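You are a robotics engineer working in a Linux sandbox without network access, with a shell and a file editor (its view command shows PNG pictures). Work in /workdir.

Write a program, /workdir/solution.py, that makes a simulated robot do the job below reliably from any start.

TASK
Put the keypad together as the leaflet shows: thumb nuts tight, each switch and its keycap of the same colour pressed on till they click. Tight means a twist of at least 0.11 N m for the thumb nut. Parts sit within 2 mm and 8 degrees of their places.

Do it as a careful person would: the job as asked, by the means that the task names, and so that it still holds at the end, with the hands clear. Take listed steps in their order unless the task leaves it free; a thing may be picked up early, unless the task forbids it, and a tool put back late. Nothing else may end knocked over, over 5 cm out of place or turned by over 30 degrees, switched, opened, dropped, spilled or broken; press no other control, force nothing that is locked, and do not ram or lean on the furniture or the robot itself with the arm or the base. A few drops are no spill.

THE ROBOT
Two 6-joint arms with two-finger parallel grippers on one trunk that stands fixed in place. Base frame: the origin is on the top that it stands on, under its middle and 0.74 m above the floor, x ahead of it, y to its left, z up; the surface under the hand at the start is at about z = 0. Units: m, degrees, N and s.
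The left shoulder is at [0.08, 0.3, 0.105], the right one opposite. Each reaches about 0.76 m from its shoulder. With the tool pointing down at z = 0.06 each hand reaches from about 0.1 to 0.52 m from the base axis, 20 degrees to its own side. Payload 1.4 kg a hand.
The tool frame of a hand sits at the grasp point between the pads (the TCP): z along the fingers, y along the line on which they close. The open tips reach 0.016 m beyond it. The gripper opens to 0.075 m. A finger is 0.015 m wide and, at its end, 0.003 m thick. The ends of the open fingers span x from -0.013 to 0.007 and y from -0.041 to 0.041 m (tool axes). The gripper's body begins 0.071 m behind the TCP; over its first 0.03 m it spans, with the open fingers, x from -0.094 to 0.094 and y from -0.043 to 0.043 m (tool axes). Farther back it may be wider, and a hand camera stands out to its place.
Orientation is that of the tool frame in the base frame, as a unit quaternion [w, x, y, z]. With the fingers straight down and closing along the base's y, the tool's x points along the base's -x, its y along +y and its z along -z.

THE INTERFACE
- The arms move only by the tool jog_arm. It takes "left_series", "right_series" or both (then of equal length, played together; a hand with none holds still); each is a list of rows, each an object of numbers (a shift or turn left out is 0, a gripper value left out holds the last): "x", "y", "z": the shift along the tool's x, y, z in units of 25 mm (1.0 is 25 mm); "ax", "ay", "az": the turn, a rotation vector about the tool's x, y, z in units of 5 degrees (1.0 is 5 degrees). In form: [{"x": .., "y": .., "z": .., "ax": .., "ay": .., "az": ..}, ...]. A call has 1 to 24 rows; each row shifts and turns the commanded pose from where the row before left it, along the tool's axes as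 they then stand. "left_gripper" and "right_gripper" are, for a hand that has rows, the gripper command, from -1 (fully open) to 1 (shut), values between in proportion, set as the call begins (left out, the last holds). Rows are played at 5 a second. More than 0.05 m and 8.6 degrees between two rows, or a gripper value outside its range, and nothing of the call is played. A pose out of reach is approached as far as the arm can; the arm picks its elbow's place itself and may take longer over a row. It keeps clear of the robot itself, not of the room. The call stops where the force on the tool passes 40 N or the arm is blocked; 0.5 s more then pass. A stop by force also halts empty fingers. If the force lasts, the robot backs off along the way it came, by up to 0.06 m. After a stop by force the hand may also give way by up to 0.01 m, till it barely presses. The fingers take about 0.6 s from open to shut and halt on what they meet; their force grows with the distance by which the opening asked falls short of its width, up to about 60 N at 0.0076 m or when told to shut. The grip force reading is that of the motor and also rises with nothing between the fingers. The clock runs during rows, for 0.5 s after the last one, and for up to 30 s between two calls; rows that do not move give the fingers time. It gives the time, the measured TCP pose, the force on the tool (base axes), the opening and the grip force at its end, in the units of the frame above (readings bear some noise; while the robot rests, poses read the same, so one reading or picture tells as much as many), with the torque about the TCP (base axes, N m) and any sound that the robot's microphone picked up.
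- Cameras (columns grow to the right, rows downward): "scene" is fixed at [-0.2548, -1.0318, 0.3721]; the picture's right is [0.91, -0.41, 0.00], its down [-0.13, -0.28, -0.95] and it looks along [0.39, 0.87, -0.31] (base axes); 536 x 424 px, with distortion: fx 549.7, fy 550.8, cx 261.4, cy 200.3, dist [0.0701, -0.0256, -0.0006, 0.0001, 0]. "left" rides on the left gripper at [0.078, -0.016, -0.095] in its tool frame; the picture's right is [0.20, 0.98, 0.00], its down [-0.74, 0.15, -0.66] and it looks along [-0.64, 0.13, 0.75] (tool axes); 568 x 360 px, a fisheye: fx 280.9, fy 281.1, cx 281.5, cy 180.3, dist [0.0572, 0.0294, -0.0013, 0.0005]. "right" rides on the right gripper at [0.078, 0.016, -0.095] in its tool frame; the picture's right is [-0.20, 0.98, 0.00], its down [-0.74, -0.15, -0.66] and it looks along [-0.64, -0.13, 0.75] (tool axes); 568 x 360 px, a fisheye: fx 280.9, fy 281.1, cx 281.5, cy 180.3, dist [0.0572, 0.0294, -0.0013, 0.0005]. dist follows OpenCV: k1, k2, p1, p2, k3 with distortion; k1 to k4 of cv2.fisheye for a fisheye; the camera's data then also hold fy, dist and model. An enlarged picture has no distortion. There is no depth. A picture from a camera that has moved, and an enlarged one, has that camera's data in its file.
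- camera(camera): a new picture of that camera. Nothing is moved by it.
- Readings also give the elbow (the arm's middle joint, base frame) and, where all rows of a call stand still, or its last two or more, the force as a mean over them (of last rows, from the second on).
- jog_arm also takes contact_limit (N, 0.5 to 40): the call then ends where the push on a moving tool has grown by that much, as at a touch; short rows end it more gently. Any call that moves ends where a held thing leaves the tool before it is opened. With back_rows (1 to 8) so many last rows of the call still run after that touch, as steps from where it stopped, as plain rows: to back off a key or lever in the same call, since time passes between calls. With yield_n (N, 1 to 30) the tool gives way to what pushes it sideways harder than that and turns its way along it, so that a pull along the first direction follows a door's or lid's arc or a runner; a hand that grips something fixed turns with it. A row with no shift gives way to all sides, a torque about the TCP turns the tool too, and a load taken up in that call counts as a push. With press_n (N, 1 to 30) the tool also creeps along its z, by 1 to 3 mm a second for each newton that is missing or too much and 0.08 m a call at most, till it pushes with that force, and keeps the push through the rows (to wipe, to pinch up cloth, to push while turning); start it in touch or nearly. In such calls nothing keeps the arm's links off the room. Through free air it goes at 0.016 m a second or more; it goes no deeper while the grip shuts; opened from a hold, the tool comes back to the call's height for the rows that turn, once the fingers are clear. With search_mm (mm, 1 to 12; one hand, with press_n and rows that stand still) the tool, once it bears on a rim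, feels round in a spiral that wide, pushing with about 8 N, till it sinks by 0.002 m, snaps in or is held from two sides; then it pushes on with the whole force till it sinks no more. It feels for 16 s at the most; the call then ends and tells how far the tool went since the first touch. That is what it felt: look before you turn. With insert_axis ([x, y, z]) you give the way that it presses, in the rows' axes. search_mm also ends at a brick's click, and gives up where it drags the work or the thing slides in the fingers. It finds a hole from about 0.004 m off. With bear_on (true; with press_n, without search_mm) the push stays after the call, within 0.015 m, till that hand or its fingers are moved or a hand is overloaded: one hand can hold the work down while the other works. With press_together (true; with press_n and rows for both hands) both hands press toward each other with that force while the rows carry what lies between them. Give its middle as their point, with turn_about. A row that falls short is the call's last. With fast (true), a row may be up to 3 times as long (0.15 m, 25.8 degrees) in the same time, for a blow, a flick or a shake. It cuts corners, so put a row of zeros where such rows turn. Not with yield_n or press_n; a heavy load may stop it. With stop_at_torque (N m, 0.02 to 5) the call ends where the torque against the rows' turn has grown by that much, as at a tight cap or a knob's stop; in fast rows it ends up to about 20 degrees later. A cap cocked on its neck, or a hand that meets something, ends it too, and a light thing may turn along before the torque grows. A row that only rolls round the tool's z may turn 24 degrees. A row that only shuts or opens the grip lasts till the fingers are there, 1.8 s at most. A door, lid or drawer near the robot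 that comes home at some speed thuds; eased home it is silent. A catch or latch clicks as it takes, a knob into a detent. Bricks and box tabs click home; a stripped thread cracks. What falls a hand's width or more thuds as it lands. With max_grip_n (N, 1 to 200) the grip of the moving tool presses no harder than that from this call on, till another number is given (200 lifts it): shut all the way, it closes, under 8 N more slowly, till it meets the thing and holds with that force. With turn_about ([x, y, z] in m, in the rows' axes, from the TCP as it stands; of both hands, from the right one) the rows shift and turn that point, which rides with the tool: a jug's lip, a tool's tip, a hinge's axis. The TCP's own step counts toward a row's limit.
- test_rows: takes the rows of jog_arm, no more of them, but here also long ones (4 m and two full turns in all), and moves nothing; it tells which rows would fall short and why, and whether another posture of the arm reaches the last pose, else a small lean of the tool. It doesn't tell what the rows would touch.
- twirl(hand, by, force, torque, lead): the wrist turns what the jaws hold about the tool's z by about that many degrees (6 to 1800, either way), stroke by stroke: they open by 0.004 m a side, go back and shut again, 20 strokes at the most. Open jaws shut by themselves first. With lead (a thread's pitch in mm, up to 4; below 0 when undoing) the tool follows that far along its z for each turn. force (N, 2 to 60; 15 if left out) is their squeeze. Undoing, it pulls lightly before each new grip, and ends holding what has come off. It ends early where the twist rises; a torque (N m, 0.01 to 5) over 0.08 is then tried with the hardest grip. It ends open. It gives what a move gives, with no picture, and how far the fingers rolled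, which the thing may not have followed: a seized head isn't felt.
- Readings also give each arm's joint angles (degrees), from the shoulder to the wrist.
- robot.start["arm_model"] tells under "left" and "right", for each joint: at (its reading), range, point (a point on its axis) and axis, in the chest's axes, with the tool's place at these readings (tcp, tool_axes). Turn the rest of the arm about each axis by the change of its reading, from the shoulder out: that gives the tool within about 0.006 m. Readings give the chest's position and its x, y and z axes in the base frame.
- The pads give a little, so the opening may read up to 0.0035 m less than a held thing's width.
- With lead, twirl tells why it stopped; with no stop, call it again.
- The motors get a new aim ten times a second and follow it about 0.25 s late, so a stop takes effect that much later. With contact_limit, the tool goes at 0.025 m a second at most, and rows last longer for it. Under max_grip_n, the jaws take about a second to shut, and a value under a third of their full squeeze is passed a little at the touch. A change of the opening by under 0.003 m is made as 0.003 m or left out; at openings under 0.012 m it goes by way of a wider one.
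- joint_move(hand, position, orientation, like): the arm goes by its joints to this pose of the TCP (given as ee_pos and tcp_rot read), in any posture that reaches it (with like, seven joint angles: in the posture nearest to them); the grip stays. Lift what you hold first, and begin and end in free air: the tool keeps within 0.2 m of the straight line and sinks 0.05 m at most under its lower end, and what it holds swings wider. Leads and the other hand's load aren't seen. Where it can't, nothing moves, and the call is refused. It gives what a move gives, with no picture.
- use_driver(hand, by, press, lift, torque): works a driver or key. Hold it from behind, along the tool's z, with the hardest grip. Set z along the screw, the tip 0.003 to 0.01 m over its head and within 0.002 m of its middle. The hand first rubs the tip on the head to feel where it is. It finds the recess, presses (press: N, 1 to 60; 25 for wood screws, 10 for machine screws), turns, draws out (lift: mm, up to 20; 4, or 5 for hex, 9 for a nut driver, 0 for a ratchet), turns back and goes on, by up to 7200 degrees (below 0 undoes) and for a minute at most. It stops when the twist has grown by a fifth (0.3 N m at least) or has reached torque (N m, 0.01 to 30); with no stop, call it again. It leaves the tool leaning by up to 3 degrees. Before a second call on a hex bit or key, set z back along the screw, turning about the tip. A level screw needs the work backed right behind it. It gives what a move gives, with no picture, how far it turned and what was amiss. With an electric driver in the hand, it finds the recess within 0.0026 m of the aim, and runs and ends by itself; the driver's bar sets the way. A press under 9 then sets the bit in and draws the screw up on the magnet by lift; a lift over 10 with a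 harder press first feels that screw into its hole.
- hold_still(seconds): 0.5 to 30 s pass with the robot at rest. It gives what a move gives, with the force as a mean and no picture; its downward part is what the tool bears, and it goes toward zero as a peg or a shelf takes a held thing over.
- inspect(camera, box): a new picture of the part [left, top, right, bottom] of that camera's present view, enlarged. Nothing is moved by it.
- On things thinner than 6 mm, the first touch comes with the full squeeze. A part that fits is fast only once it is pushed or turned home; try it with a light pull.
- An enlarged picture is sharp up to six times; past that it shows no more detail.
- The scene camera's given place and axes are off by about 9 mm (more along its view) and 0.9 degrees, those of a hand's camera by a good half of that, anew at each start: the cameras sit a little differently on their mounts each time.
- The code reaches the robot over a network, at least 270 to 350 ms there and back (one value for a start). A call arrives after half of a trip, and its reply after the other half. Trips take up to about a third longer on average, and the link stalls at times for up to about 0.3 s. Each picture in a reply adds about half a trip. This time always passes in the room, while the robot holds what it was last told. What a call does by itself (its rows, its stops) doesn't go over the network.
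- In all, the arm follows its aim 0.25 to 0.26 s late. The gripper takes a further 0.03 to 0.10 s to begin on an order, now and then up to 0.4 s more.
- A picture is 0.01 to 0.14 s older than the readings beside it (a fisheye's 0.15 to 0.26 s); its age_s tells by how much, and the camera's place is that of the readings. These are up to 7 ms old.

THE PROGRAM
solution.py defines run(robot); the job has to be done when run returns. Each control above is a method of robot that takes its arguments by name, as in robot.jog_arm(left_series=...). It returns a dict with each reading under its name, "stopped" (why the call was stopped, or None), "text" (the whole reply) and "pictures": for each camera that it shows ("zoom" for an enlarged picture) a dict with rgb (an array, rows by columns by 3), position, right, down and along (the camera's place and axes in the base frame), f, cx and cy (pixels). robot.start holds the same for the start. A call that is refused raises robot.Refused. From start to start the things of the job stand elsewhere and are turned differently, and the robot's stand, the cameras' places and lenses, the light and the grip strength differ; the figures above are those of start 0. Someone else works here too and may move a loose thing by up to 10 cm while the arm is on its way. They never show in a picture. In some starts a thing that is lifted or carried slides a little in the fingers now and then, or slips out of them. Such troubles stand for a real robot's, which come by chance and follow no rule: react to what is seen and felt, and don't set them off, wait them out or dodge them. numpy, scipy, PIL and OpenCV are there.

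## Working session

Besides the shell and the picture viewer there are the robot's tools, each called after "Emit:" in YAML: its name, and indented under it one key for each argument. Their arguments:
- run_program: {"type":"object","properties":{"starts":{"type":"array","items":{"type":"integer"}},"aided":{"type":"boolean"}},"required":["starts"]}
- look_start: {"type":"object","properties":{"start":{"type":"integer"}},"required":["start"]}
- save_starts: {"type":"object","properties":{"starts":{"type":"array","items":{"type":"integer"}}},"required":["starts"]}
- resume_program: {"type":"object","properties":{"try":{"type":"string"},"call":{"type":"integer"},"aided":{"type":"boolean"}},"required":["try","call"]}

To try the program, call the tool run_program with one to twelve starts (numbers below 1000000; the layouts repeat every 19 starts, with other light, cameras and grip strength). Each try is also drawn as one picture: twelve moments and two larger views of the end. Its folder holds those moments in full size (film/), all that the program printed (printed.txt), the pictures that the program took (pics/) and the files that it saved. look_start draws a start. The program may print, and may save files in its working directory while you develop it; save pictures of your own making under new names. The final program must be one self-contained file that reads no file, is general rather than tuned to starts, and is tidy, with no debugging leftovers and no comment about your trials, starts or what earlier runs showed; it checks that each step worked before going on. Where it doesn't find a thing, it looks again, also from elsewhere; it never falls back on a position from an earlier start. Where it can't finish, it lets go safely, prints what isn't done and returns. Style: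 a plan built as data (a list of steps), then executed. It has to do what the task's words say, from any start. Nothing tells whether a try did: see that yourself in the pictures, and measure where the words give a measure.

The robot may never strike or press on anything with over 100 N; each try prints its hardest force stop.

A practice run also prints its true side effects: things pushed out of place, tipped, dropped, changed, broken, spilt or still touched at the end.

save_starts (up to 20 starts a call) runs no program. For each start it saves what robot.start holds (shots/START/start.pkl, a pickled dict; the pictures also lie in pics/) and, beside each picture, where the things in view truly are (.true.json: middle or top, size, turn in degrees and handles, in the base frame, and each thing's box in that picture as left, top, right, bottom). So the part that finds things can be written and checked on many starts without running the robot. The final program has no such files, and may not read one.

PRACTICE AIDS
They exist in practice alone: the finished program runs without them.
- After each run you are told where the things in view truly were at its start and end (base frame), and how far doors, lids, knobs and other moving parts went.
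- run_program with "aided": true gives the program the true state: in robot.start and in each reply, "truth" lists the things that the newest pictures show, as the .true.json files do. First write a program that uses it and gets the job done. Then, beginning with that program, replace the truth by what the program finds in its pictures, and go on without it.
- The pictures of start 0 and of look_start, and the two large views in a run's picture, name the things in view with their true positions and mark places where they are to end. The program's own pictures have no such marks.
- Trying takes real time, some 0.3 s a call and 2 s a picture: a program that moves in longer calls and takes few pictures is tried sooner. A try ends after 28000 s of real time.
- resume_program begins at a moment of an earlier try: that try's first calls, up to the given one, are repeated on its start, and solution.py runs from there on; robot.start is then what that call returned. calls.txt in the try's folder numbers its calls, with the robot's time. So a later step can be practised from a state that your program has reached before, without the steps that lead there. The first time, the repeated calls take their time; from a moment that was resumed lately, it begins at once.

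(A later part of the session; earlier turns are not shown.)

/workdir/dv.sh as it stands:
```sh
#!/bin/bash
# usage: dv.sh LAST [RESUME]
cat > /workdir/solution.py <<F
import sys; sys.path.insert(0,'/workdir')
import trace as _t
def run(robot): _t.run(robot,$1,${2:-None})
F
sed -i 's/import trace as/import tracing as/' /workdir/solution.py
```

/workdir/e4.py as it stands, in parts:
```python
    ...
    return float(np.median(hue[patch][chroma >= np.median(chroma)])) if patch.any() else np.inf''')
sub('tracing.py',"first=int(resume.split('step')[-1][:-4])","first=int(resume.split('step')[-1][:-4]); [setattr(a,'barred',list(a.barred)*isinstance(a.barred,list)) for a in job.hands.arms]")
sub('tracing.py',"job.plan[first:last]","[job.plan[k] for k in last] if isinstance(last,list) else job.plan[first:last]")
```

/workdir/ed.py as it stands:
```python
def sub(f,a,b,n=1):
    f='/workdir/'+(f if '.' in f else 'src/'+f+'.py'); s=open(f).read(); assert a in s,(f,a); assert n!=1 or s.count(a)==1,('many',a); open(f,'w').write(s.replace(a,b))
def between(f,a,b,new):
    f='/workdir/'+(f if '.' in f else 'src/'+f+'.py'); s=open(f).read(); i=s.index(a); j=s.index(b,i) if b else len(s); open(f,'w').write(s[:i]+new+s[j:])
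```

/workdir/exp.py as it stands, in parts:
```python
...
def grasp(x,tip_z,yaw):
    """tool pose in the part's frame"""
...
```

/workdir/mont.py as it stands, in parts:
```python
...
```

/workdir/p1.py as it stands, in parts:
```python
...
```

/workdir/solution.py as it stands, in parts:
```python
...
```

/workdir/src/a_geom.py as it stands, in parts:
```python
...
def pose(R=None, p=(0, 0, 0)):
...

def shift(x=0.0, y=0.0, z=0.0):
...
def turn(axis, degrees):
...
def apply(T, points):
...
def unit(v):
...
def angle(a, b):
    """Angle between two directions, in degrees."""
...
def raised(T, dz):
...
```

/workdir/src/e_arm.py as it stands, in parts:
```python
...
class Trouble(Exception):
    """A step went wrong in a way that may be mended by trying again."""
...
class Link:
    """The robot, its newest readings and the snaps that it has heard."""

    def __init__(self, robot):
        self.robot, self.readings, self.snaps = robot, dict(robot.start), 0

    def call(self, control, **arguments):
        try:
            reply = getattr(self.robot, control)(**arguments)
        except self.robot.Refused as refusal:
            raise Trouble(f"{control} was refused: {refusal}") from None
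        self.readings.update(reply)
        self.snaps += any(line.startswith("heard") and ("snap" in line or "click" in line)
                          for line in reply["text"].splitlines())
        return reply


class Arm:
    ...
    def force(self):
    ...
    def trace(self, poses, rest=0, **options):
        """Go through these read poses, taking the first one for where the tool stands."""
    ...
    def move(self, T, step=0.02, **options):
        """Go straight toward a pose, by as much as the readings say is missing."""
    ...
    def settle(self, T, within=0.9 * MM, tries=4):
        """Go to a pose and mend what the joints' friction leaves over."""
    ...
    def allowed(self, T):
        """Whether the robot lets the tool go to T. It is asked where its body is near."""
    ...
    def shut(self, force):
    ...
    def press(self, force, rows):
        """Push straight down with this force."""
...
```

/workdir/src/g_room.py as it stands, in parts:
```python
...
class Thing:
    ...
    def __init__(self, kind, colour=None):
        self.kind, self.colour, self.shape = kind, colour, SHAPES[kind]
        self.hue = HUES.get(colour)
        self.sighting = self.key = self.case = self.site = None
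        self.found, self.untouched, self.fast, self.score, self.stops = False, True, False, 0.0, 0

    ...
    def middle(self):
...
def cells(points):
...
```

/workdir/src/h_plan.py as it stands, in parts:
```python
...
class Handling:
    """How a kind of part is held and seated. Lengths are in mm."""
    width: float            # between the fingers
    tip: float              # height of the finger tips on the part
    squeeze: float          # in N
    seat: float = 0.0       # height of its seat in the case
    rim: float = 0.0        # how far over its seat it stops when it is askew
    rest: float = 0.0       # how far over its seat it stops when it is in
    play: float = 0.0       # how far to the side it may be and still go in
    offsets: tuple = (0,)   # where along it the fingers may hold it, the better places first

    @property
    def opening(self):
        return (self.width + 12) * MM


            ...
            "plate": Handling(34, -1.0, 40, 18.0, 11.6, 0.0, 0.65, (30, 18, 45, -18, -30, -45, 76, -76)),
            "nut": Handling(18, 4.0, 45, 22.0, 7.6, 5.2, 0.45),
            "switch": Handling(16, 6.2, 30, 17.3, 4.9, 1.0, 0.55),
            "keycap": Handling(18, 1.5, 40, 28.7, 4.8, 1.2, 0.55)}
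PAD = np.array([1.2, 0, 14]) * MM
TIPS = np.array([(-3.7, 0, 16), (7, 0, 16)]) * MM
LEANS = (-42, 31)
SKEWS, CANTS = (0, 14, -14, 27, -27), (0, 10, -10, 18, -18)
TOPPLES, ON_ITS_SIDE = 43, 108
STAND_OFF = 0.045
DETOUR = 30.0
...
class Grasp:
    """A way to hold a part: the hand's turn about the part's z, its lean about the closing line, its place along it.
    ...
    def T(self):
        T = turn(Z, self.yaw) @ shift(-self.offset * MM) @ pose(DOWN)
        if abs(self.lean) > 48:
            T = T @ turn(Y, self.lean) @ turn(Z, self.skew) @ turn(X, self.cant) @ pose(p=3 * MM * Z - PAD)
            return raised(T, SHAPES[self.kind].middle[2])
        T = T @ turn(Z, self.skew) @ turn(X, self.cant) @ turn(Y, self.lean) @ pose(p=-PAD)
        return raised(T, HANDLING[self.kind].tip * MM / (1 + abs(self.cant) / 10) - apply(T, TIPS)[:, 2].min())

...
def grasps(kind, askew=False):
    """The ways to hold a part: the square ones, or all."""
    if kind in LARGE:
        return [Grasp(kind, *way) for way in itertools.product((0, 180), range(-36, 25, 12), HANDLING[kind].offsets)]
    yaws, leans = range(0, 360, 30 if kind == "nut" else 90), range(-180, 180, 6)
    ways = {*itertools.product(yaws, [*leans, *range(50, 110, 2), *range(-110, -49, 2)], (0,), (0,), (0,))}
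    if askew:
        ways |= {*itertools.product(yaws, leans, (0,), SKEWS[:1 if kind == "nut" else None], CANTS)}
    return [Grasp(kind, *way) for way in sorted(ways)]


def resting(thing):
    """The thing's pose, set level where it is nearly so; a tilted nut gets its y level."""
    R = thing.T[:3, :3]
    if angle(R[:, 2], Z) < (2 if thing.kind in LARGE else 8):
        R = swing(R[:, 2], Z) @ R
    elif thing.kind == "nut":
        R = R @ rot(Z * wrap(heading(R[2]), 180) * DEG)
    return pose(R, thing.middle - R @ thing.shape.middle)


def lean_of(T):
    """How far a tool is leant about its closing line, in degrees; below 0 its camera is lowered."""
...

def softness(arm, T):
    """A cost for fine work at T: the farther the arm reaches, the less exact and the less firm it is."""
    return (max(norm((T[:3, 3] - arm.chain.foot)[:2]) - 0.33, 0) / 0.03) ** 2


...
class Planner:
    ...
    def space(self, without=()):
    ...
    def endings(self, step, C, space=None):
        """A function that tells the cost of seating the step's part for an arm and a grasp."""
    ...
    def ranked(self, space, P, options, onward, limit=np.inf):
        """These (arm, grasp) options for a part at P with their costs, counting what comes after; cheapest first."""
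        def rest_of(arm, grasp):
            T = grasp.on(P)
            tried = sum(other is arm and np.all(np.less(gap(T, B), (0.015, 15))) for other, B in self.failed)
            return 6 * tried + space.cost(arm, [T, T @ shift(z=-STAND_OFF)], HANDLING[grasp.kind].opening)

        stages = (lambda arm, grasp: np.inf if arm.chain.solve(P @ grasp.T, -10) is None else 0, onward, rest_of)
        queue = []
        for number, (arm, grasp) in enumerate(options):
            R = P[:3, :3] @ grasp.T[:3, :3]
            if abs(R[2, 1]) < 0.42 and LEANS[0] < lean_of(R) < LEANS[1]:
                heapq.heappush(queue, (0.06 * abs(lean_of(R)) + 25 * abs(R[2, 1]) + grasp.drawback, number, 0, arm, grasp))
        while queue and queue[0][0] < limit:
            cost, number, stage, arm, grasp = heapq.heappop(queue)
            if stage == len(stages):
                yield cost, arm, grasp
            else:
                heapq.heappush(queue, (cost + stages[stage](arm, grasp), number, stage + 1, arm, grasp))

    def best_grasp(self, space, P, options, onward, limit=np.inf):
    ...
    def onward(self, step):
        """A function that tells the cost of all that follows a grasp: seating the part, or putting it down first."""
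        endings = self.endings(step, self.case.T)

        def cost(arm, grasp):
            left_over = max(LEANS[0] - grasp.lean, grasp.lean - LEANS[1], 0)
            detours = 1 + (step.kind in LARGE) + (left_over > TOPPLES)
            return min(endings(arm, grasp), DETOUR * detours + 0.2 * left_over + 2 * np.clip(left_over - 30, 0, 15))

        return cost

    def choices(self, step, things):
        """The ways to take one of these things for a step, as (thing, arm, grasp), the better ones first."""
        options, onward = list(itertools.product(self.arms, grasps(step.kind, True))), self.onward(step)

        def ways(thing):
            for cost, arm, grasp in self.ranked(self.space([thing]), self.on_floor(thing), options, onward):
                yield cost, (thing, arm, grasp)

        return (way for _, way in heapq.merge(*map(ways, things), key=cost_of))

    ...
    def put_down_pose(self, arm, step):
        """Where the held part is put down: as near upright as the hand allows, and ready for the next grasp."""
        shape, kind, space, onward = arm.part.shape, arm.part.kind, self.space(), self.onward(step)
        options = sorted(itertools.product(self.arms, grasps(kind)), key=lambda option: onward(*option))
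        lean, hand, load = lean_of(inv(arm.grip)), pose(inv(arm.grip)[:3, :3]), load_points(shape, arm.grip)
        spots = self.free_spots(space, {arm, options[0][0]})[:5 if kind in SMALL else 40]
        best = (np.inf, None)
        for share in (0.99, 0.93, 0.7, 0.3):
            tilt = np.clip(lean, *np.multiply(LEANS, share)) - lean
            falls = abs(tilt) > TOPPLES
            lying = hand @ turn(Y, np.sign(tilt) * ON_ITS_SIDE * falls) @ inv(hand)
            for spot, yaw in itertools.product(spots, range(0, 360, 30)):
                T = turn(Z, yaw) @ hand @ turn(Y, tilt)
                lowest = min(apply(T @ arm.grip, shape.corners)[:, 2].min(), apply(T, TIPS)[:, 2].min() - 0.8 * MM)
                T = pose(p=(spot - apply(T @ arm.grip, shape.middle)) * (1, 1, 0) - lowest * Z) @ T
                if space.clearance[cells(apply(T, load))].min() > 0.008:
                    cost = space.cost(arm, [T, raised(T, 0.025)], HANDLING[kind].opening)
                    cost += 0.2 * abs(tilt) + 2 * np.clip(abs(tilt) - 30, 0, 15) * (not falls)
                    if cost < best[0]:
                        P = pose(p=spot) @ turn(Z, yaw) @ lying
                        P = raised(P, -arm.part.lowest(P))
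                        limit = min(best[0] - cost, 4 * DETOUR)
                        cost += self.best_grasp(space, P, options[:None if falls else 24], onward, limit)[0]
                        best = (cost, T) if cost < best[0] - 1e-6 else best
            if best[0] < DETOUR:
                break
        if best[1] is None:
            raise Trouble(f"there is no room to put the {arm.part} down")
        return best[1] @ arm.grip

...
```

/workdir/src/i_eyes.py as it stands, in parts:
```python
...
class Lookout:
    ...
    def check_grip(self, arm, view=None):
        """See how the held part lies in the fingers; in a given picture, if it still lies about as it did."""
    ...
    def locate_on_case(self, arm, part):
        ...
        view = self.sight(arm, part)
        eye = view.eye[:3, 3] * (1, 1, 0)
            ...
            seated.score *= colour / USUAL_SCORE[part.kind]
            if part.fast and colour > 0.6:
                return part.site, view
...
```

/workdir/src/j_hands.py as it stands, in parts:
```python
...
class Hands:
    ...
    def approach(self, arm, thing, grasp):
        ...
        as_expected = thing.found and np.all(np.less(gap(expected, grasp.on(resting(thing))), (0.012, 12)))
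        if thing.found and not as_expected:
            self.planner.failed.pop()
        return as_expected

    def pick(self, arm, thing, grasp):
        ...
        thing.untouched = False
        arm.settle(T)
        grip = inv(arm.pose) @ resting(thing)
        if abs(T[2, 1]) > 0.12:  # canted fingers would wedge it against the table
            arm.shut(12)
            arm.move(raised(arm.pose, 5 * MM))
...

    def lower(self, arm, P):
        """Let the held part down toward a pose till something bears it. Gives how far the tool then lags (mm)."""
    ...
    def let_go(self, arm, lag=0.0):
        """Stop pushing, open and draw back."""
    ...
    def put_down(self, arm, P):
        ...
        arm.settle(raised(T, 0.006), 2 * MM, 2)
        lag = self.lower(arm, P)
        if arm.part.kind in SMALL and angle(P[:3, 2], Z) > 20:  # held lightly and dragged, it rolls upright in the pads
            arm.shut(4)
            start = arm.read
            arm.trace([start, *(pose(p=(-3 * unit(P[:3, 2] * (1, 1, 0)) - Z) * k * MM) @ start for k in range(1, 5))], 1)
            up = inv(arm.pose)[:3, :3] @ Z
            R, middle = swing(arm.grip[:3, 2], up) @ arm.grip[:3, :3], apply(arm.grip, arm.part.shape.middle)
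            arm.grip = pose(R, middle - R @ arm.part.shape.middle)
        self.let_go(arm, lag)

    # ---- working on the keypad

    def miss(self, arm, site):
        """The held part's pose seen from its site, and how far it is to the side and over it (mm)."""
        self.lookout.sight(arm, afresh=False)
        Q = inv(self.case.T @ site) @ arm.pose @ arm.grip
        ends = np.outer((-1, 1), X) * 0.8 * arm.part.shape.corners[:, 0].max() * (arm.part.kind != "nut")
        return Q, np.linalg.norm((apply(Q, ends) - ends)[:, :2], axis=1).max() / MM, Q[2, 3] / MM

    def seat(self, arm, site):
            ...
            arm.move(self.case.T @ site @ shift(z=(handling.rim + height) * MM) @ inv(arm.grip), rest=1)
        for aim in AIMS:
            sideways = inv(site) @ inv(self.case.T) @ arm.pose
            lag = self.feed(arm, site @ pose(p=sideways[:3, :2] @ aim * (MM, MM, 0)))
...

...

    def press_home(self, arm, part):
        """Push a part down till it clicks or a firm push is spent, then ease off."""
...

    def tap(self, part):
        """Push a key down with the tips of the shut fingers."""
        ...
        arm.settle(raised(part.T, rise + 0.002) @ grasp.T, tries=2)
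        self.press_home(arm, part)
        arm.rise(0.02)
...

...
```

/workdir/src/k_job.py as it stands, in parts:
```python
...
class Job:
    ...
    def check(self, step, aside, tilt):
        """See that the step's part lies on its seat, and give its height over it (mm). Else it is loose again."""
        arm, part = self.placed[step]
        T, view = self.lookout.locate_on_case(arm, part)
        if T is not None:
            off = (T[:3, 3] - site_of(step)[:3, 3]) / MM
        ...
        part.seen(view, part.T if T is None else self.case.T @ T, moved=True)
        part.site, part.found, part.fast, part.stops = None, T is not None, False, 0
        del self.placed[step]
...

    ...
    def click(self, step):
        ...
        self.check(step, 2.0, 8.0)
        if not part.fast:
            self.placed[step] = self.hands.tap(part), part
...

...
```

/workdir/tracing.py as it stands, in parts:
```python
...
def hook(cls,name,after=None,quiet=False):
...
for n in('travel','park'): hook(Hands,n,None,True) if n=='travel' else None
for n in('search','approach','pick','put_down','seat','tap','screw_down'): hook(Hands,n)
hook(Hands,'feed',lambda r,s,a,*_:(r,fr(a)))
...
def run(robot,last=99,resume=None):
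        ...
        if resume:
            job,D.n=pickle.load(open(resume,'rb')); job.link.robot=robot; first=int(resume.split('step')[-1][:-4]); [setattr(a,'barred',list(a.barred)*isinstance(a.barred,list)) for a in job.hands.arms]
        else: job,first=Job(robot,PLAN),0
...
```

```bash
cd /workdir; grep "XX\|choose\|put_down" runs/041_start4/log.txt | cut -c1-150; python mont.py v/a.png 7 0.4 $(ls runs/041_start4/dbg/*_purple_switch.jpg | tail -7)
```

```text
490 choose(click the purple switch) -> [purple switch L g(90,-84,0)]  
495 choose(click the purple switch) -> [purple switch L g(270,96,0)]  
514 put_down_pose(L click the purple switch) -> <335 272 6 h152 t65>  
XX contact tilt 76 mid in tool [-1.   0.1 19.7] pos [336.2 273.1  24.6] F[1.4, 0.5, 4.8] w14.5
XX light tilt 76 mid in tool [-1.2  0.2 19.7] pos [336.  272.9  24.6] F[1.7, 0.7, 2.8] w15.2
XX drag tilt 75 mid in tool [-1.2  0.2 19.8] pos [336.6 273.9  24.2] F[-0.8, -0.7, 2.9] w15.2
XX drag tilt 74 mid in tool [-1.2  0.2 19.7] pos [336.7 275.   23.7] F[-1.4, -2.0, 1.6] w15.2
XX drag tilt 44 mid in tool [ 2.2 -0.  17.8] pos [339.8 281.   22. ] F[-4.7, -2.8, 3.1] w15.5
XX drag tilt 19 mid in tool [ 4.5 -0.3 14.9] pos [342.7 286.5  19. ] F[-1.3, -2.2, 1.2] w15.2
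XX drag tilt 4 mid in tool [ 5.2  0.  14. ] pos [346.8 294.5  16.7] F[-1.6, -0.5, 2.3] w15.2
```

View /workdir/v/a.png

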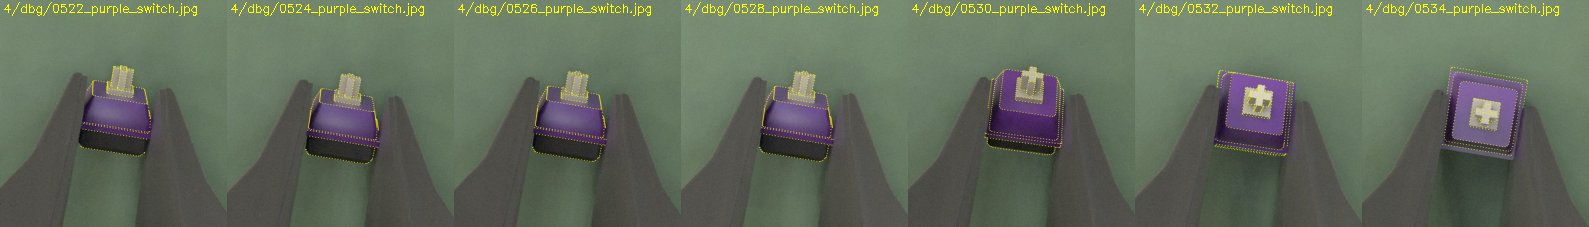

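```bash
cd /workdir; cat > e6.py <<'E'
from ed import *
between('j_hands','        lag = self.lower(arm, P)\n        if arm.part.kind in SMALL','    # ---- working on the keypad','''        lag = self.lower(arm, P)
        if arm.part.kind in SMALL and angle(P[:3, 2], Z) > UPRIGHT:
            with contextlib.suppress(Trouble):
                self.roll_upright(arm, lag)
        self.let_go(arm, lag)

    def roll_upright(self, arm, lag):
        """Hold a tilted part lightly and drag it over the table till it has turned upright between the pads."""
        arm.shut(3)
        for _ in range(9):
            start, down = arm.read, np.clip(7 - lag, 0, 2)
            way = (-6 * unit((arm.pose @ arm.grip)[:3, 2] * (1, 1, 0)) - down * Z) * MM
            arm.trace([pose(p=way * share) @ start for share in (0, 0.5, 1)], rest=1)
            lag += down + (arm.read - start)[2, 3] / MM
            self.lookout.check_grip(arm)
            if angle((arm.pose @ arm.grip)[:3, 2], Z) < UPRIGHT:
                break

''')
sub('h_plan','''LEANS = (-42, 31)
SKEWS, CANTS = (0, 14, -14, 27, -27), (0, 10, -10, 18, -18)
TOPPLES, ON_ITS_SIDE = 43, 108
''','''LEANS, EASY_LEANS = (-42, 31), (-37, 25)
SKEWS, CANTS = (0, 14, -14, 27, -27), (0, 10, -10, 18, -18)
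UPRIGHT = 20
''')
between('h_plan','    yaws, leans = range(0, 360, 30 if kind == "nut" else 90)','def resting(thing):','''    yaws, leans = range(0, 360, 30 if kind == "nut" else 90), range(-180, 180, 6)
    skews, cants = SKEWS if askew and kind != "nut" else (0,), CANTS if askew else (0,)
    return [Grasp(kind, *way) for way in itertools.product(yaws, leans, (0,), skews, cants)]


''')
sub('h_plan','def softness(arm, T):','''def too_steep(lean):
    """By how many degrees a lean goes beyond those that leave the hand well clear of the table."""
    return abs(lean - np.clip(lean, *EASY_LEANS))


def softness(arm, T):''')
sub('h_plan','''            if abs(R[2, 1]) < 0.42 and LEANS[0] < lean_of(R) < LEANS[1]:
                heapq.heappush(queue, (0.06 * abs(lean_of(R)) + 25 * abs(R[2, 1]) + grasp.drawback, number, 0, arm, grasp))
''','''            if abs(R[2, 1]) < 0.42 and LEANS[0] < lean_of(R) < LEANS[1]:
                cost = 0.06 * abs(lean_of(R)) + too_steep(lean_of(R)) + 25 * abs(R[2, 1]) + grasp.drawback
                heapq.heappush(queue, (cost, number, 0, arm, grasp))
''')
between('h_plan','''        endings = self.endings(step, self.case.T)

        def cost(arm, grasp):''','    def choices(self, step, things):','''        endings, detour = self.endings(step, self.case.T), DETOUR * (1 + (step.kind in LARGE))
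        return lambda arm, grasp: min(endings(arm, grasp), detour + 0.25 * too_steep(grasp.lean))

''')
between('h_plan','        for share in (0.99, 0.93, 0.7, 0.3):','        if best[1] is None:','''        for share in (1, 0.7, 0.3):
            tilt = np.clip(lean, *np.multiply(EASY_LEANS, share)) - lean
            for spot, yaw in itertools.product(spots, range(0, 360, 30)):
                T = turn(Z, yaw) @ hand @ turn(Y, tilt)
                lowest = min(apply(T @ arm.grip, shape.corners)[:, 2].min(), apply(T, TIPS)[:, 2].min() - 0.8 * MM)
                T = pose(p=(spot - apply(T @ arm.grip, shape.middle)) * (1, 1, 0) - lowest * Z) @ T
                if space.clearance[cells(apply(T, load))].min() > 0.008:
                    dragged = pose(p=(T @ arm.grip)[:3, 2] * (-0.025, -0.025, 0)) @ T
                    cost = space.cost(arm, [T, raised(T, 0.025), dragged], HANDLING[kind].opening) + 0.2 * abs(tilt)
                    if cost < best[0]:
                        cost += self.best_grasp(space, pose(p=spot) @ turn(Z, yaw), options[:24], onward, 3 * DETOUR)[0]
                        best = min(best, (cost, T), key=cost_of)
            if best[0] < DETOUR:
                break
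''')
sub('tracing.py',"for n in('search','approach','pick','put_down','seat','tap','screw_down'): hook(Hands,n)","for n in('search','approach','pick','put_down','seat','tap','screw_down','roll_upright'): hook(Hands,n)")
E
python e6.py; python p1.py | head -30; ./dv.sh "[5,7]" "'/workdir/runs/038_start2/step5.pkl'"
```

```text
038_start9 red switch <606 170 3 h-99 t1> tilt 1
   68.3 left g(90,-24,0,0,10) lean -24 0.4s
   68.7 left g(90,-36,0,0,10) lean -36 0.4s
   72.4 left g(90,-24,0,-14,10) lean -24 0.5s
   73.0 left g(90,-36,0,14,10) lean -36 0.5s
   73.9 left g(90,-24,0,0,18) lean -24 0.5s
038_start2 red switch <122 361 3 h99 t1> tilt 1
   14.3 left g(0,24,0) lean 24 0.1s
   48.0 left g(0,30,0) lean 30 0.3s
   48.6 left g(0,24,0,14,0) lean 24 0.3s
   53.3 left g(0,24,0,0,-10) lean 24 0.4s
   53.5 left g(0,24,0,14,-10) lean 24 0.4s
038_start2 yellow switch <168 278 13 h-7 t66> tilt 114
   76.5 left g(180,144,0) lean 29 0.1s
   107.8 left g(180,144,0,-14,0) lean 28 0.4s
   108.7 left g(180,138,0,-27,0) lean 20 0.4s
   109.2 left g(180,144,0,-27,0) lean 25 0.4s
   110.1 left g(180,132,0,-27,0) lean 14 0.5s
038_start4 red switch <397 497 3 h-36 t0> tilt 0
   2.6 left g(90,0,0) lean -0 0.1s
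   2.9 left g(0,0,0) lean 0 0.1s
   4.5 left g(180,0,0) lean -0 0.1s
   4.7 left g(90,-12,0) lean -12 0.1s
   5.1 left g(0,-12,0) lean -12 0.1s
038_start4 purple switch <406 337 14 h-174 t67> tilt 113
   52.9 left g(90,-90,0) lean 24 0.1s
   53.6 left g(90,-96,0) lean 18 0.1s
   54.6 left g(90,-102,0) lean 12 0.1s
   55.4 left g(270,90,0) lean -24 0.1s
   55.7 left g(90,-108,0) lean 6 0.1s
```

Emit:
resume_program:
  try: "038_start2"
  call: 488

```text
start 2: the program ran to its end; ended at 1187 s after 295 calls; force stops 0; side effects: none; picture: runs/042_start2/film.png
truly, at the start (base frame, m): keypad case middle [0.3, 0.07, 0.015], turned -90.0 degrees; circuit board middle [0.397, 0.344, 0.013], turned -95.0 degrees; switch plate middle [0.347, -0.177, 0.016], turned -92.0 degrees; thumb nut middle [0.249, 0.201, 0.006], turned -30.0 degrees; thumb nut middle [0.364, -0.013, 0.006], turned -152.0 degrees; orange switch middle [0.449, 0.172, 0.008], turned -173.0 degrees; yellow switch middle [0.159, 0.279, 0.006], turned -13.0 degrees; green switch middle [0.39, 0.436, 0.014], turned -4.0 degrees; blue switch middle [0.29, 0.214, 0.008], turned -134.0 degrees; purple switch middle [0.107, 0.112, 0.008], turned -5.0 degrees; red keycap middle [0.432, -0.024, 0.006], turned 157.0 degrees; orange keycap middle [0.338, -0.312, 0.006], turned 57.0 degrees; yellow keycap middle [0.244, 0.037, 0.006], turned -173.0 degrees; green keycap middle [0.202, -0.254, 0.012], turned -58.0 degrees; blue keycap middle [0.132, -0.122, 0.01], turned 120.0 degrees; purple keycap middle [0.166, -0.017, 0.006], turned 84.0 degrees
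truly, at the end (base frame, m): keypad case middle [0.301, 0.07, 0.015], turned -91.0 degrees; circuit board middle [0.304, 0.07, 0.014], turned -91.0 degrees; switch plate middle [0.302, 0.07, 0.02], turned -91.0 degrees; thumb nut middle [0.302, 0.156, 0.028], turned 30.0 degrees; thumb nut middle [0.3, -0.016, 0.028], turned -20.0 degrees; red switch middle [0.302, 0.118, 0.026], turned 89.0 degrees; orange switch middle [0.449, 0.172, 0.008], turned -173.0 degrees; yellow switch middle [0.301, 0.08, 0.025], turned 179.0 degrees; green switch middle [0.39, 0.436, 0.014], turned -4.0 degrees; blue switch middle [0.29, 0.214, 0.008], turned -134.0 degrees; purple switch middle [0.107, 0.112, 0.008], turned -5.0 degrees; red keycap middle [0.432, -0.024, 0.006], turned 157.0 degrees; orange keycap middle [0.338, -0.312, 0.006], turned 57.0 degrees; yellow keycap middle [0.244, 0.037, 0.006], turned -173.0 degrees; green keycap middle [0.202, -0.254, 0.012], turned -58.0 degrees; blue keycap middle [0.132, -0.122, 0.01], turned 120.0 degrees
click the red switch: the fingers didn't close on the red switch
undone 0
```

```bash
cd /workdir; grep -v "note(\|sight(\|miss \|settle\|test_rows\|refit case\|open(\|travel" runs/042_start2/log.txt | cut -c1-140 | head -70
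```

```text
=== STEP 5 click the red switch call 488 t 812 real 579
496 choose(click the red switch) -> [red switch L g(0,24,0,14,-10)]  
496 approach(L red switch g(0,24,0,14,-10))
  501 refit red switch 1.06 n461 d [ 2.8  2.7 -2.9 -0.1  0.3 -0.1]
501 pick(L red switch g(0,24,0,14,-10))
  503 refit red switch 1.01 n470 d [ 0.5  0.2 -0.8  0.  -0.3  0. ]
    [504 jog_arm] None ["left hand out of reach, approached as far as the arm can: row 1 (row 1: the arm would meet the robot's body; short 
    [505 jog_arm] None ["left hand out of reach, approached as far as the arm can: row 1 (row 1: the arm would meet the robot's body; short 
  506 refit red switch 0.99 n458 d [-0.5 -0.1 -0.1  0.   0.5  0.1]
    [507 jog_arm] None ["left hand out of reach, approached as far as the arm can: row 1 (row 1: the arm would meet the robot's body; short 
    [508 jog_arm] None ["left hand out of reach, approached as far as the arm can: row 1 (row 1: the arm would meet the robot's body; short 
  509 shut(L 12) -> None F[0.1, -0.4, 0.0] w0.0 
  511 shut(L 30) -> None F[0.3, -1.4, -0.9] w0.0 
  !! pick the fingers didn't close on the red switch
PRINT click the red switch: the fingers didn't close on the red switch
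518 choose(click the red switch) -> [red switch L g(270,24,0,0,18)]  
518 approach(L red switch g(270,24,0,0,18))
  523 refit red switch 1.11 n399 d [-0.1 -0.4  0.7 -0.7  0.4  0.6]
523 pick(L red switch g(270,24,0,0,18))
  526 refit red switch 1.07 n466 d [ 0.2  0.2  0.  -0.  -0.1  0.2]
  528 refit red switch 1.06 n468 d [ 0.2 -0.2  0.1 -0.2 -0.2 -0.1]
  533 shut(L 12) -> None F[0.1, 1.5, 2.8] w14.5 
  twist 0.05 F[2.5, 1.7, -0.8] w14.5
  535 shut(L 30) -> None F[0.0, 1.6, 0.7] w14.0 
    537 refit red switch 1.04 n356 d [  1.5  -0.7   0.    0.8 -17.2  -0. ]
  537 check_grip(L) -> None (array([   5. ,   -6.7,   21.2, -110.6, -103.8,   -5.8]), np.float64(0.61)) 
537 put_down_pose(L click the red switch) -> <134 32 0 h60 t0>  
538 put_down(L <134 32 0 h60 t0>)
  549 lower(L <134 32 0 h60 t0>) -> 5.67 F[3.5, -3.9, 4.1] w14.0 
553 choose(click the red switch) -> [red switch L g(270,0,0)]  
553 approach(L red switch g(270,0,0))
  558 refit red switch 1.09 n440 d [ 0.3 -1.1  0.9 -0.7 -0.5  0.5]
558 pick(L red switch g(270,0,0))
  561 refit red switch 1.03 n442 d [ 1.  -0.7  0.3  0.1 -0.1  0.2]
  563 refit red switch 1.03 n438 d [-1.1  0.4 -0.6  0.1 -0.1 -0.1]
  567 shut(L 30) -> None F[0.4, 0.7, -0.1] w14.5 
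    569 refit red switch 1.00 n327 d [-0.  -0.8 -0.2  0.6  0.4 -0.2]
  569 check_grip(L) -> None (array([ -0.1,  -0.1,  21.7, 126.7, 127.1,  -0. ]), np.float64(0.72)) 
569 seat(L <-48 0 17 h90 t0>)
    573 check_grip(L .) -> None (array([ -0.1,  -0.1,  21.7, 126.7, 127.1,  -0.1]), np.float64(0.72)) 
  574 feed(L <-48 0 17 h90 t0>)
      575 check_grip(L .) -> None (array([ -0. ,  -0. ,  21.7, 126.8, 127.1,  -0.1]), np.float64(0.72)) 
      577 check_grip(L .) -> None (array([ -0. ,  -0. ,  21.7, 126.8, 127.2,  -0. ]), np.float64(0.72)) 
      579 check_grip(L .) -> None (array([ -0. ,   0. ,  21.8, 126.8, 127.2,  -0. ]), np.float64(0.72)) 
      581 check_grip(L .) -> None (array([ -0. ,   0. ,  21.8, 126.8, 127.2,  -0.1]), np.float64(0.72)) 
      583 check_grip(L .) -> None (array([ -0.1,   0.1,  21.8, 126.9, 127.2,  -0.1]), np.float64(0.72)) 
      585 check_grip(L .) -> None (array([ -0. ,   0.1,  21.9, 126.9, 127.2,  -0.1]), np.float64(0.72)) 
      587 check_grip(L .) -> None (array([ -0.1,   0.1,  21.9, 126.9, 127.3,  -0.1]), np.float64(0.72)) 
      589 check_grip(L .) -> None (array([ -0.1,   0.1,  21.9, 126.9, 127.3,  -0.1]), np.float64(0.72)) 
      591 check_grip(L .) -> None (array([ -0. ,   0.1,  21.9, 127. , 127.3,  -0.2]), np.float64(0.72)) 
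    = (np.float64(2.6007065993577845), 'F[0.4, -0.2, 3.4] w14.5')
592 shut(L 200) -> None F[-1.0, -0.6, 1.5] w14.5 
  [593 jog_arm] None ['heard: snap']
593 press(L 30 10) -> None ('F[-0.3, -2.0, 25.5] w14.5', 'z 36.4') 
  [594 jog_arm] None ['heard: pop']
594 press(L 2 12) -> None ('F[-1.8, -0.6, 6.0] w14.5', 'z 38.8') 
  598 refit red switch 1.05 n443 d [-0.   1.5  2.1  1.5 -0.4  0.3]
598 locate_on_case(L red switch) -> [<-48 0 18 h90 t0> .] [0. 0. 0. 0. 0. 0.] 
=== STEP 7 click the yellow switch call 598 t 948 real 679
599 choose(click the yellow switch) -> [yellow switch L g(180,144,0)]  
599 approach(L yellow switch g(180,144,0))
  604 refit yellow switch 0.99 n254 d [ 1.5  1.6  2.6 -2.3 -0.   1.8]
604 pick(L yellow switch g(180,144,0))
  607 refit yellow switch 0.94 n269 d [ 0.6  0.3  0.3 -0.2  0.2  0.4]
  609 refit yellow switch 0.91 n271 d [ 0.2 -0.2  0.   0.   0.1  0.2]
  614 shut(L 30) -> None F[1.7, 0.0, 3.8] w14.5 
    617 refit yellow switch 0.70 n169 d [-0.4  0.   0.  -0.1  0.2 -0.6]
  617 check_grip(L) -> None (array([  -7.3,   -0.1,   -2.4,  -54.7,   -0.1, -170.8]), np.float64(0.52)) 
617 put_down_pose(L click the yellow switch) -> <141 32 10 h2 t61>  
618 put_down(L <141 32 10 h2 t61>)
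```

```bash
cd /workdir; grep -ho "heard: [a-z ,]*" runs/03[0-9]*/log.txt runs/04*/log.txt | sort | uniq -c; grep -B2 -A2 "heard: pop" runs/03[0-9]*/log.txt | cut -c1-120 | head -20; grep -h -A1 "press(. 30 10)" runs/038*/log.txt | grep -v "^--" | paste - - | grep "press(. 2 12" | sed 's/.*F\[\(.*\)\] w.*z \([0-9.]*\).*F\[\(.*\)\] w.*z \([0-9.]*\).*/\1 \2 \3 \4/' | tr -d , | awk '{printf "%s/%s/%.1f ", $3,$7,$8-$4}'; echo; sed -n '/ 593 press/,+3p;/^593 press/,+5p' runs/042_start2/log.txt | cut -c1-130;  sed -n '/618 put_down/,$p' runs/042_start2/log.txt | grep -v "note(\|sight(\|miss \|settle\|test_rows\|refit case\|open(\|travel\|check_grip(. \.)" | cut -c1-130 | head -40
```

```text
      2 heard: pop
    111 heard: snap
      1 heard: snap, snap
runs/036_start0/log.txt-  [632 jog_arm] None ['heard: snap']
runs/036_start0/log.txt-632 press(R 30 10) -> None ('F[-2.2, 2.4, 28.5] w14.5', 'z 36.3') 
runs/036_start0/log.txt:  [633 jog_arm] None ['heard: pop']
runs/036_start0/log.txt-633 press(R 2 12) -> None ('F[-3.7, 0.2, 4.9] w14.5', 'z 38.7') 
runs/036_start0/log.txt-634 open(R 0.0265) -> None F[-1.0, -0.9, -0.8] w26.5 tw -0.05 
8.2/26.5/9.6 5.8/27.8/-13.1 6.3/27.6/-2.1 5.6/26.1/-4.7 31.0/6.5/5.4 26.1/5.9/1.5 27.1/5.7/2.6 26.3/6.7/1.4 28.8/6.2/2.1 27.6/4.5/3.0 27.5/6.5/2.1 28.2/6.7/2.9 25.5/6.8/3.7 25.9/6.4/3.5 27.5/6.4/2.7 26.8/7.0/2.1 26.4/7.3/1.7 26.8/7.0/1.7 27.7/5.7/4.4 27.6/5.3/3.8 29.0/3.9/3.6 27.0/5.9/3.8 27.5/5.6/3.1 26.9/5.2/2.8 28.5/5.5/3.6 29.3/6.0/3.3 29.4/6.9/3.9 27.0/4.9/2.8 27.4/5.0/2.9 26.9/7.1/2.5 24.3/7.7/2.1 24.8/7.1/2.3 22.3/6.0/2.2 8.6/22.7/9.8 8.3/25.2/-13.9 7.8/27.9/-2.1 5.7/26.7/-3.0 29.6/6.5/5.1 24.2/6.8/1.3 27.1/6.8/2.1 27.1/6.8/1.7 25.8/5.7/1.4 26.7/7.1/1.4 23.7/6.4/3.4 26.1/5.8/3.4 27.6/5.8/2.2 25.9/5.8/1.6 24.9/5.3/2.5 25.3/5.7/1.3 27.0/2.0/2.3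 27.1/6.9/2.9 27.1/5.2/4.2 28.0/5.5/2.2 26.5/3.6/1.8 26.7/6.8/1.9 25.4/6.2/3.1 25.4/6.4/4.0 25.9/6.3/3.9 25.4/6.4/4.0 26.5/7.6/2.4 24.0/5.9/1.6 8.2/25.3/10.0 7.9/25.9/-14.6 6.8/25.1/-2.1 7.2/27.4/-1.6 8.8/24.9/9.4 7.2/25.9/-13.9 6.4/26.8/-4.5 30.0/6.8/4.8 24.8/7.0/1.6 23.9/7.7/1.7 27.1/6.1/1.4 25.2/5.7/1.3 25.2/6.1/3.8 25.5/6.9/3.1 26.5/6.2/4.1 5.5/22.6/8.7 7.2/23.8/-13.0 7.2/23.5/-1.9 7.2/23.4/-4.2 6.8/22.4/-1.2 7.8/23.7/-2.5 28.9/7.8/7.1 19.8/6.9/1.8 23.2/7.2/1.8 
593 press(L 30 10) -> None ('F[-0.3, -2.0, 25.5] w14.5', 'z 36.4') 
  [594 jog_arm] None ['heard: pop']
594 press(L 2 12) -> None ('F[-1.8, -0.6, 6.0] w14.5', 'z 38.8') 
595 open(L 0.0265) -> None F[-0.8, 0.1, 0.3] w26.5 tw 0.01 
597 settle(L <303 118 70 h90 t2> 0.006 3) -> None [-0.1  0.4 -0.9 -0.  -0.2  0.2] 
    598 refit case 1.03 n844 d [ 0.5 -0.1  0.1 -0.4 -0.2 -0.1]
618 put_down(L <141 32 10 h2 t61>)
  628 lower(L <141 32 10 h2 t61>) -> 4.98 F[0.7, -0.8, 3.0] w14.5 
  628 roll_upright(L 4.98)
    629 shut(L 3) -> None F[1.9, -1.5, 3.5] w15.2 
      631 refit yellow switch 0.74 n181 d [-0.4  0.1 -0.1  0.2  0.  -0.8]
    631 check_grip(L) -> None (array([  -6.9,   -0.3,   -2.3,  -54.5,   -0.8, -170.2]), np.float64(0.54)) 
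      633 refit yellow switch 0.75 n187 d [-0.2  0.  -0.   0.  -0.  -0.5]
    633 check_grip(L) -> None (array([  -6.7,   -0.3,   -2.2,  -54.4,   -1.1, -169.7]), np.float64(0.54)) 
      635 refit yellow switch 0.75 n186 d [ 0.1 -0.   0.  -0.   0.   0.1]
    635 check_grip(L) -> None (array([  -6.8,   -0.3,   -2.3,  -54.4,   -1.1, -169.8]), np.float64(0.54)) 
      637 refit yellow switch 0.75 n187 d [-0.1  0.  -0.   0.  -0.  -0.1]
    637 check_grip(L) -> None (array([  -6.7,   -0.3,   -2.2,  -54.4,   -1.2, -169.7]), np.float64(0.54)) 
      639 refit yellow switch 0.76 n187 d [ 0.1 -0.   0.  -0.1  0.   0. ]
    639 check_grip(L) -> None (array([  -6.8,   -0.3,   -2.3,  -54.3,   -1. , -169.7]), np.float64(0.54)) 
      641 refit yellow switch 0.77 n187 d [-0. -0. -0.  0. -0. -0.]
    641 check_grip(L) -> None (array([  -6.8,   -0.3,   -2.3,  -54.3,   -1.1, -169.7]), np.float64(0.55)) 
      643 refit yellow switch 0.75 n188 d [-0.  0. -0.  0. -0. -0.]
    643 check_grip(L) -> None (array([  -6.8,   -0.3,   -2.2,  -54.3,   -1.1, -169.6]), np.float64(0.55)) 
      645 refit yellow switch 0.76 n187 d [-0.  0. -0.  0.  0. -0.]
    645 check_grip(L) -> None (array([  -6.8,   -0.3,   -2.2,  -54.3,   -1.2, -169.6]), np.float64(0.55)) 
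      647 refit yellow switch 0.76 n188 d [ 0.   0.  -0.  -0.  -0.   0.1]
    647 check_grip(L) -> None (array([  -6.8,   -0.3,   -2.2,  -54.3,   -1.1, -169.7]), np.float64(0.55)) 
654 choose(click the yellow switch) -> [yellow switch R g(0,-114,0)]  
654 approach(R yellow switch g(0,-114,0))
  660 refit yellow switch 0.88 n219 d [-0.3 -3.8  0.5  0.2 -1.9  0.5]
660 pick(R yellow switch g(0,-114,0))
  663 refit yellow switch 0.82 n231 d [ 1.3  1.  -0.3  0.3 -0.3  0.6]
  665 refit yellow switch 0.74 n210 d [-0.   0.   0.  -0.8 -0.8  0.2]
  667 shut(R 30) -> None F[-0.4, 1.4, 1.1] w14.7 
    669 refit yellow switch 0.64 n147 d [ 0.4 -0.4  0.8 -1.9  0.8  0.4]
  669 check_grip(R) -> None (array([-11. ,   0.3,   4.4,   1.9,  65.2,   0.7]), np.float64(0.5)) 
669 put_down_pose(R click the yellow switch) -> <116 42 7 h100 t78>  
670 put_down(R <116 42 7 h100 t78>)
  680 lower(R <116 42 7 h100 t78>) -> 5.03 F[0.3, -0.8, 4.1] w14.5 
  680 roll_upright(R 5.03)
    681 shut(R 3) -> None F[-0.5, -1.3, 3.7] w15.2 
      683 refit yellow switch 0.80 n149 d [-0.4  0.2 -0.8 -0.4  2.3  0.2]
    683 check_grip(R) -> None (array([-10.8,   0.2,   4.8,   2.4,  62.9,   0.7]), np.float64(0.6)) 
      685 refit yellow switch 0.82 n150 d [-0.1  0.  -0.2 -0.2  0.3 -0.1]
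    685 check_grip(R) -> None (array([-10.8,   0.1,   4.9,   2.4,  62.6,   0.9]), np.float64(0.61)) 
```

```bash
cd /workdir; sed -n '/680 roll_up/,$p' runs/042_start2/log.txt | grep "check_grip(.)\|choose\|put_down_pose\|PRINT\|lower" | cut -c1-110 | head -32; sed -n '/618 put_down/,/654 choose/p' runs/042_start2/log.txt | grep "settle\|open\|travel\|jog" | cut -c1-150; python mont.py v/a.png 8 0.35 runs/042_start2/dbg/0{617,631,647,660,669,683,689,699}_yellow_switch.jpg
```

```text
    683 check_grip(R) -> None (array([-10.8,   0.2,   4.8,   2.4,  62.9,   0.7]), np.float64(0.6)) 
    685 check_grip(R) -> None (array([-10.8,   0.1,   4.9,   2.4,  62.6,   0.9]), np.float64(0.61)) 
    687 check_grip(R) -> None (array([-10.7,   0.1,   4.9,   2.5,  62.6,   1.2]), np.float64(0.61)) 
    689 check_grip(R) -> None (array([-10.7,   0.1,   4.9,   2.6,  62.7,   1.3]), np.float64(0.6)) 
    691 check_grip(R) -> None (array([-10.7,   0. ,   5. ,   2.7,  62.8,   1.3]), np.float64(0.6)) 
    693 check_grip(R) -> None (array([-10.8,   0.1,   4.8,   2.7,  62.7,   1.3]), np.float64(0.6)) 
    695 check_grip(R) -> None (array([-10.7,   0.1,   4.9,   2.8,  62.7,   1.2]), np.float64(0.6)) 
    697 check_grip(R) -> None (array([-10.7,   0. ,   5. ,   2.7,  62.8,   1.3]), np.float64(0.59)) 
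    699 check_grip(R) -> None (array([-10.7,   0.1,   4.9,   2.4,  62.7,   1.3]), np.float64(0.59)) 
705 choose(click the yellow switch) -> [yellow switch L g(180,42,0)]  
  722 check_grip(L) -> None (array([ -10. ,   -0.1,   19.5, -168. ,   -1.8,  -63.2]), np.float64(0.61)) 
722 put_down_pose(L click the yellow switch) -> <136 32 2 h180 t16>  
  732 lower(L <136 32 2 h180 t16>) -> 4.63 F[1.4, -1.1, 3.5] w14.7 
736 choose(click the yellow switch) -> [yellow switch L g(180,24,0)]  
742 choose(click the yellow switch) -> [yellow switch L g(90,0,0)]  
  756 check_grip(L) -> None (array([   0. ,    0.1,   21.9,  127.5, -126.9,   -0.2]), np.float64(0.59)) 
  621 travel(L <139 32 38 h-179 t25>) -> None  
  622 settle(L <139 32 24 h-179 t25> 0.002 2) -> None [ 1.2  0.5 -0.9  0.2  0.1 -0.2] 
  649 open(L 0.0272) -> None F[-0.1, -0.2, 0.9] w27.2 tw -0.02 
  650 settle(L <188 33 48 h-179 t26> 0.006 3) -> None [-4.3 -0.2  3.5 -0.1 -0.8 -0.1] 
  653 open(R 0.028) -> None F[0.5, -0.3, 0.3] w27.8 tw -0.01 
```

View /workdir/v/a.png

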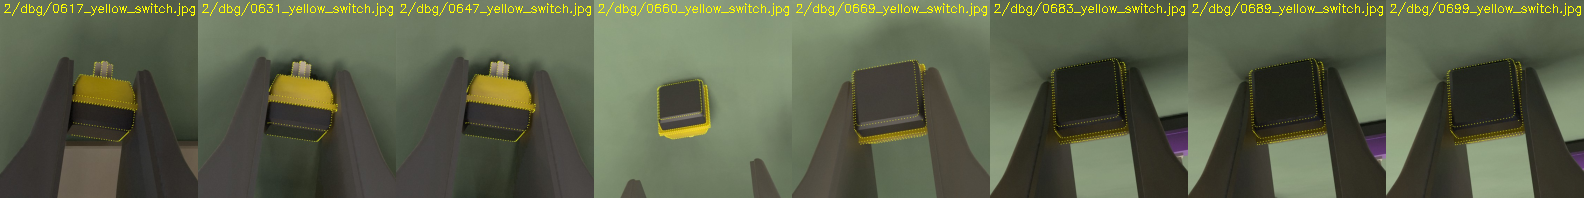

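```bash
cd /workdir; cat > e7.py <<'E'
from ed import *
sub('h_plan','''    offsets: tuple = (0,)   # where along it the fingers may hold it, the better places first
''','''    offsets: tuple = (0,)   # where along it the fingers may hold it, the better places first
    sideways: tuple = ()    # where on its axis it is held when it lies on its side, and how far the tips go past that
''')
sub('h_plan','5.2, 0.45)','5.2, 0.45, sideways=(6.5, 4.5))')
sub('h_plan','4.9, 1.0, 0.55)','4.9, 1.0, 0.55, sideways=(5.5, -2.0))')
sub('h_plan','4.8, 1.2, 0.55)','4.8, 1.2, 0.55, sideways=(4.0, -1.5))')
sub('h_plan','''            T = T @ turn(Y, self.lean) @ turn(Z, self.skew) @ turn(X, self.cant) @ pose(p=3 * MM * Z - PAD)
            return raised(T, SHAPES[self.kind].middle[2])
''','''            height, past = np.multiply(HANDLING[self.kind].sideways, MM)
            T = T @ turn(Y, self.lean) @ turn(Z, self.skew) @ turn(X, self.cant) @ shift(-PAD[0], 0, past - TIP)
            return raised(T, height)
''')
between('j_hands','        arm.shut(3)\n','    # ---- working on the keypad','''        arm.shut(3)
        tilts = []
        for _ in range(8):
            start, down = arm.read, np.clip(7 - lag, 0, 2)
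            way = (-6 * unit((arm.pose @ arm.grip)[:3, 2] * (1, 1, 0)) - down * Z) * MM
            arm.trace([pose(p=way * share) @ start for share in (0, 0.5, 1)], rest=1)
            lag += down + (arm.read - start)[2, 3] / MM
            self.lookout.check_grip(arm)
            tilts.append(angle((arm.pose @ arm.grip)[:3, 2], Z))
            if tilts[-1] < UPRIGHT or (len(tilts) > 3 and tilts[-1] > tilts[-4] - 5):
                break

''')
# clicks
sub('e_arm','''its newest readings and the snaps that it has heard."""''','''its newest readings, and whether the last thing that it heard was a part clicking home."""''')
sub('e_arm','self.robot, self.readings, self.snaps = robot, dict(robot.start), 0','self.robot, self.readings, self.clicked = robot, dict(robot.start), False')
between('e_arm','        self.snaps += any(','        return reply','''        for sound in re.findall("snap|click|pop", " ".join(re.findall("^heard.*", reply["text"], re.MULTILINE))):
            self.clicked = sound != "pop"
''')
between('j_hands','    def press_home(self, arm, part):','    def tap(self, part):','''    def press_home(self, arm):
        """Push a part down till it clicks or a firm push is spent, then ease off without pulling."""
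        calls = 0
        try:
            while not self.link.clicked and calls < 3:
                calls += 1
                arm.press(30, 10)
                if arm.force[2] > 27:
                    break
            if not self.link.clicked and arm.force[2] < 32:
                arm.move(raised(arm.pose, -5 * MM), step=0.002, rest=2, may_stop=True)
        finally:
            for _ in range(calls + 1):
                if arm.force[2] > 14:
                    arm.press(6, 11)

''')
sub('j_hands','self.press_home(arm, part)','self.press_home(arm)')
sub('j_hands','''        for aim in AIMS:
''','''        self.link.clicked = False
        for aim in AIMS:
''')
sub('j_hands','''        if thing.found and not as_expected:
            self.planner.failed.pop()
        return as_expected''','''        if thing.found and not as_expected:
            self.planner.failed.pop()
        return as_expected and arm.allowed(grasp.on(resting(thing)))''')
sub('j_hands','''        arm.settle(T)
        grip =''','''        arm.settle(T)
        if gap(arm.pose, T)[0] > 0.007:
            raise Trouble(f"the fingers don't get to the {thing}")
        grip =''')
sub('g_room','self.found, self.untouched, self.fast, self.score, self.stops = False, True, False, 0.0, 0','self.found, self.untouched, self.score, self.stops = False, True, 0.0, 0')
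sub('i_eyes','if part.fast and colour > 0.6:','if arm.link.clicked and colour > 0.6:')
sub('k_job','part.site, part.found, part.fast, part.stops = None, T is not None, False, 0','part.site, part.found, part.stops = None, T is not None, 0')
sub('k_job','''            arm, part = self.placed[step]
            arm.shut(200)
            self.hands.press_home(arm, part)''','''            arm = self.placed[step][0]
            arm.shut(200)
            self.hands.press_home(arm)''')
sub('k_job','if not part.fast:','if not self.link.clicked:',0)
sub('tracing.py',"job.link.robot=robot;","job.link.robot=robot; job.link.clicked=False;")
E
python e7.py; grep -n "fast\|snaps" src/*.py; ./dv.sh 17
```

```text
(no output)
```

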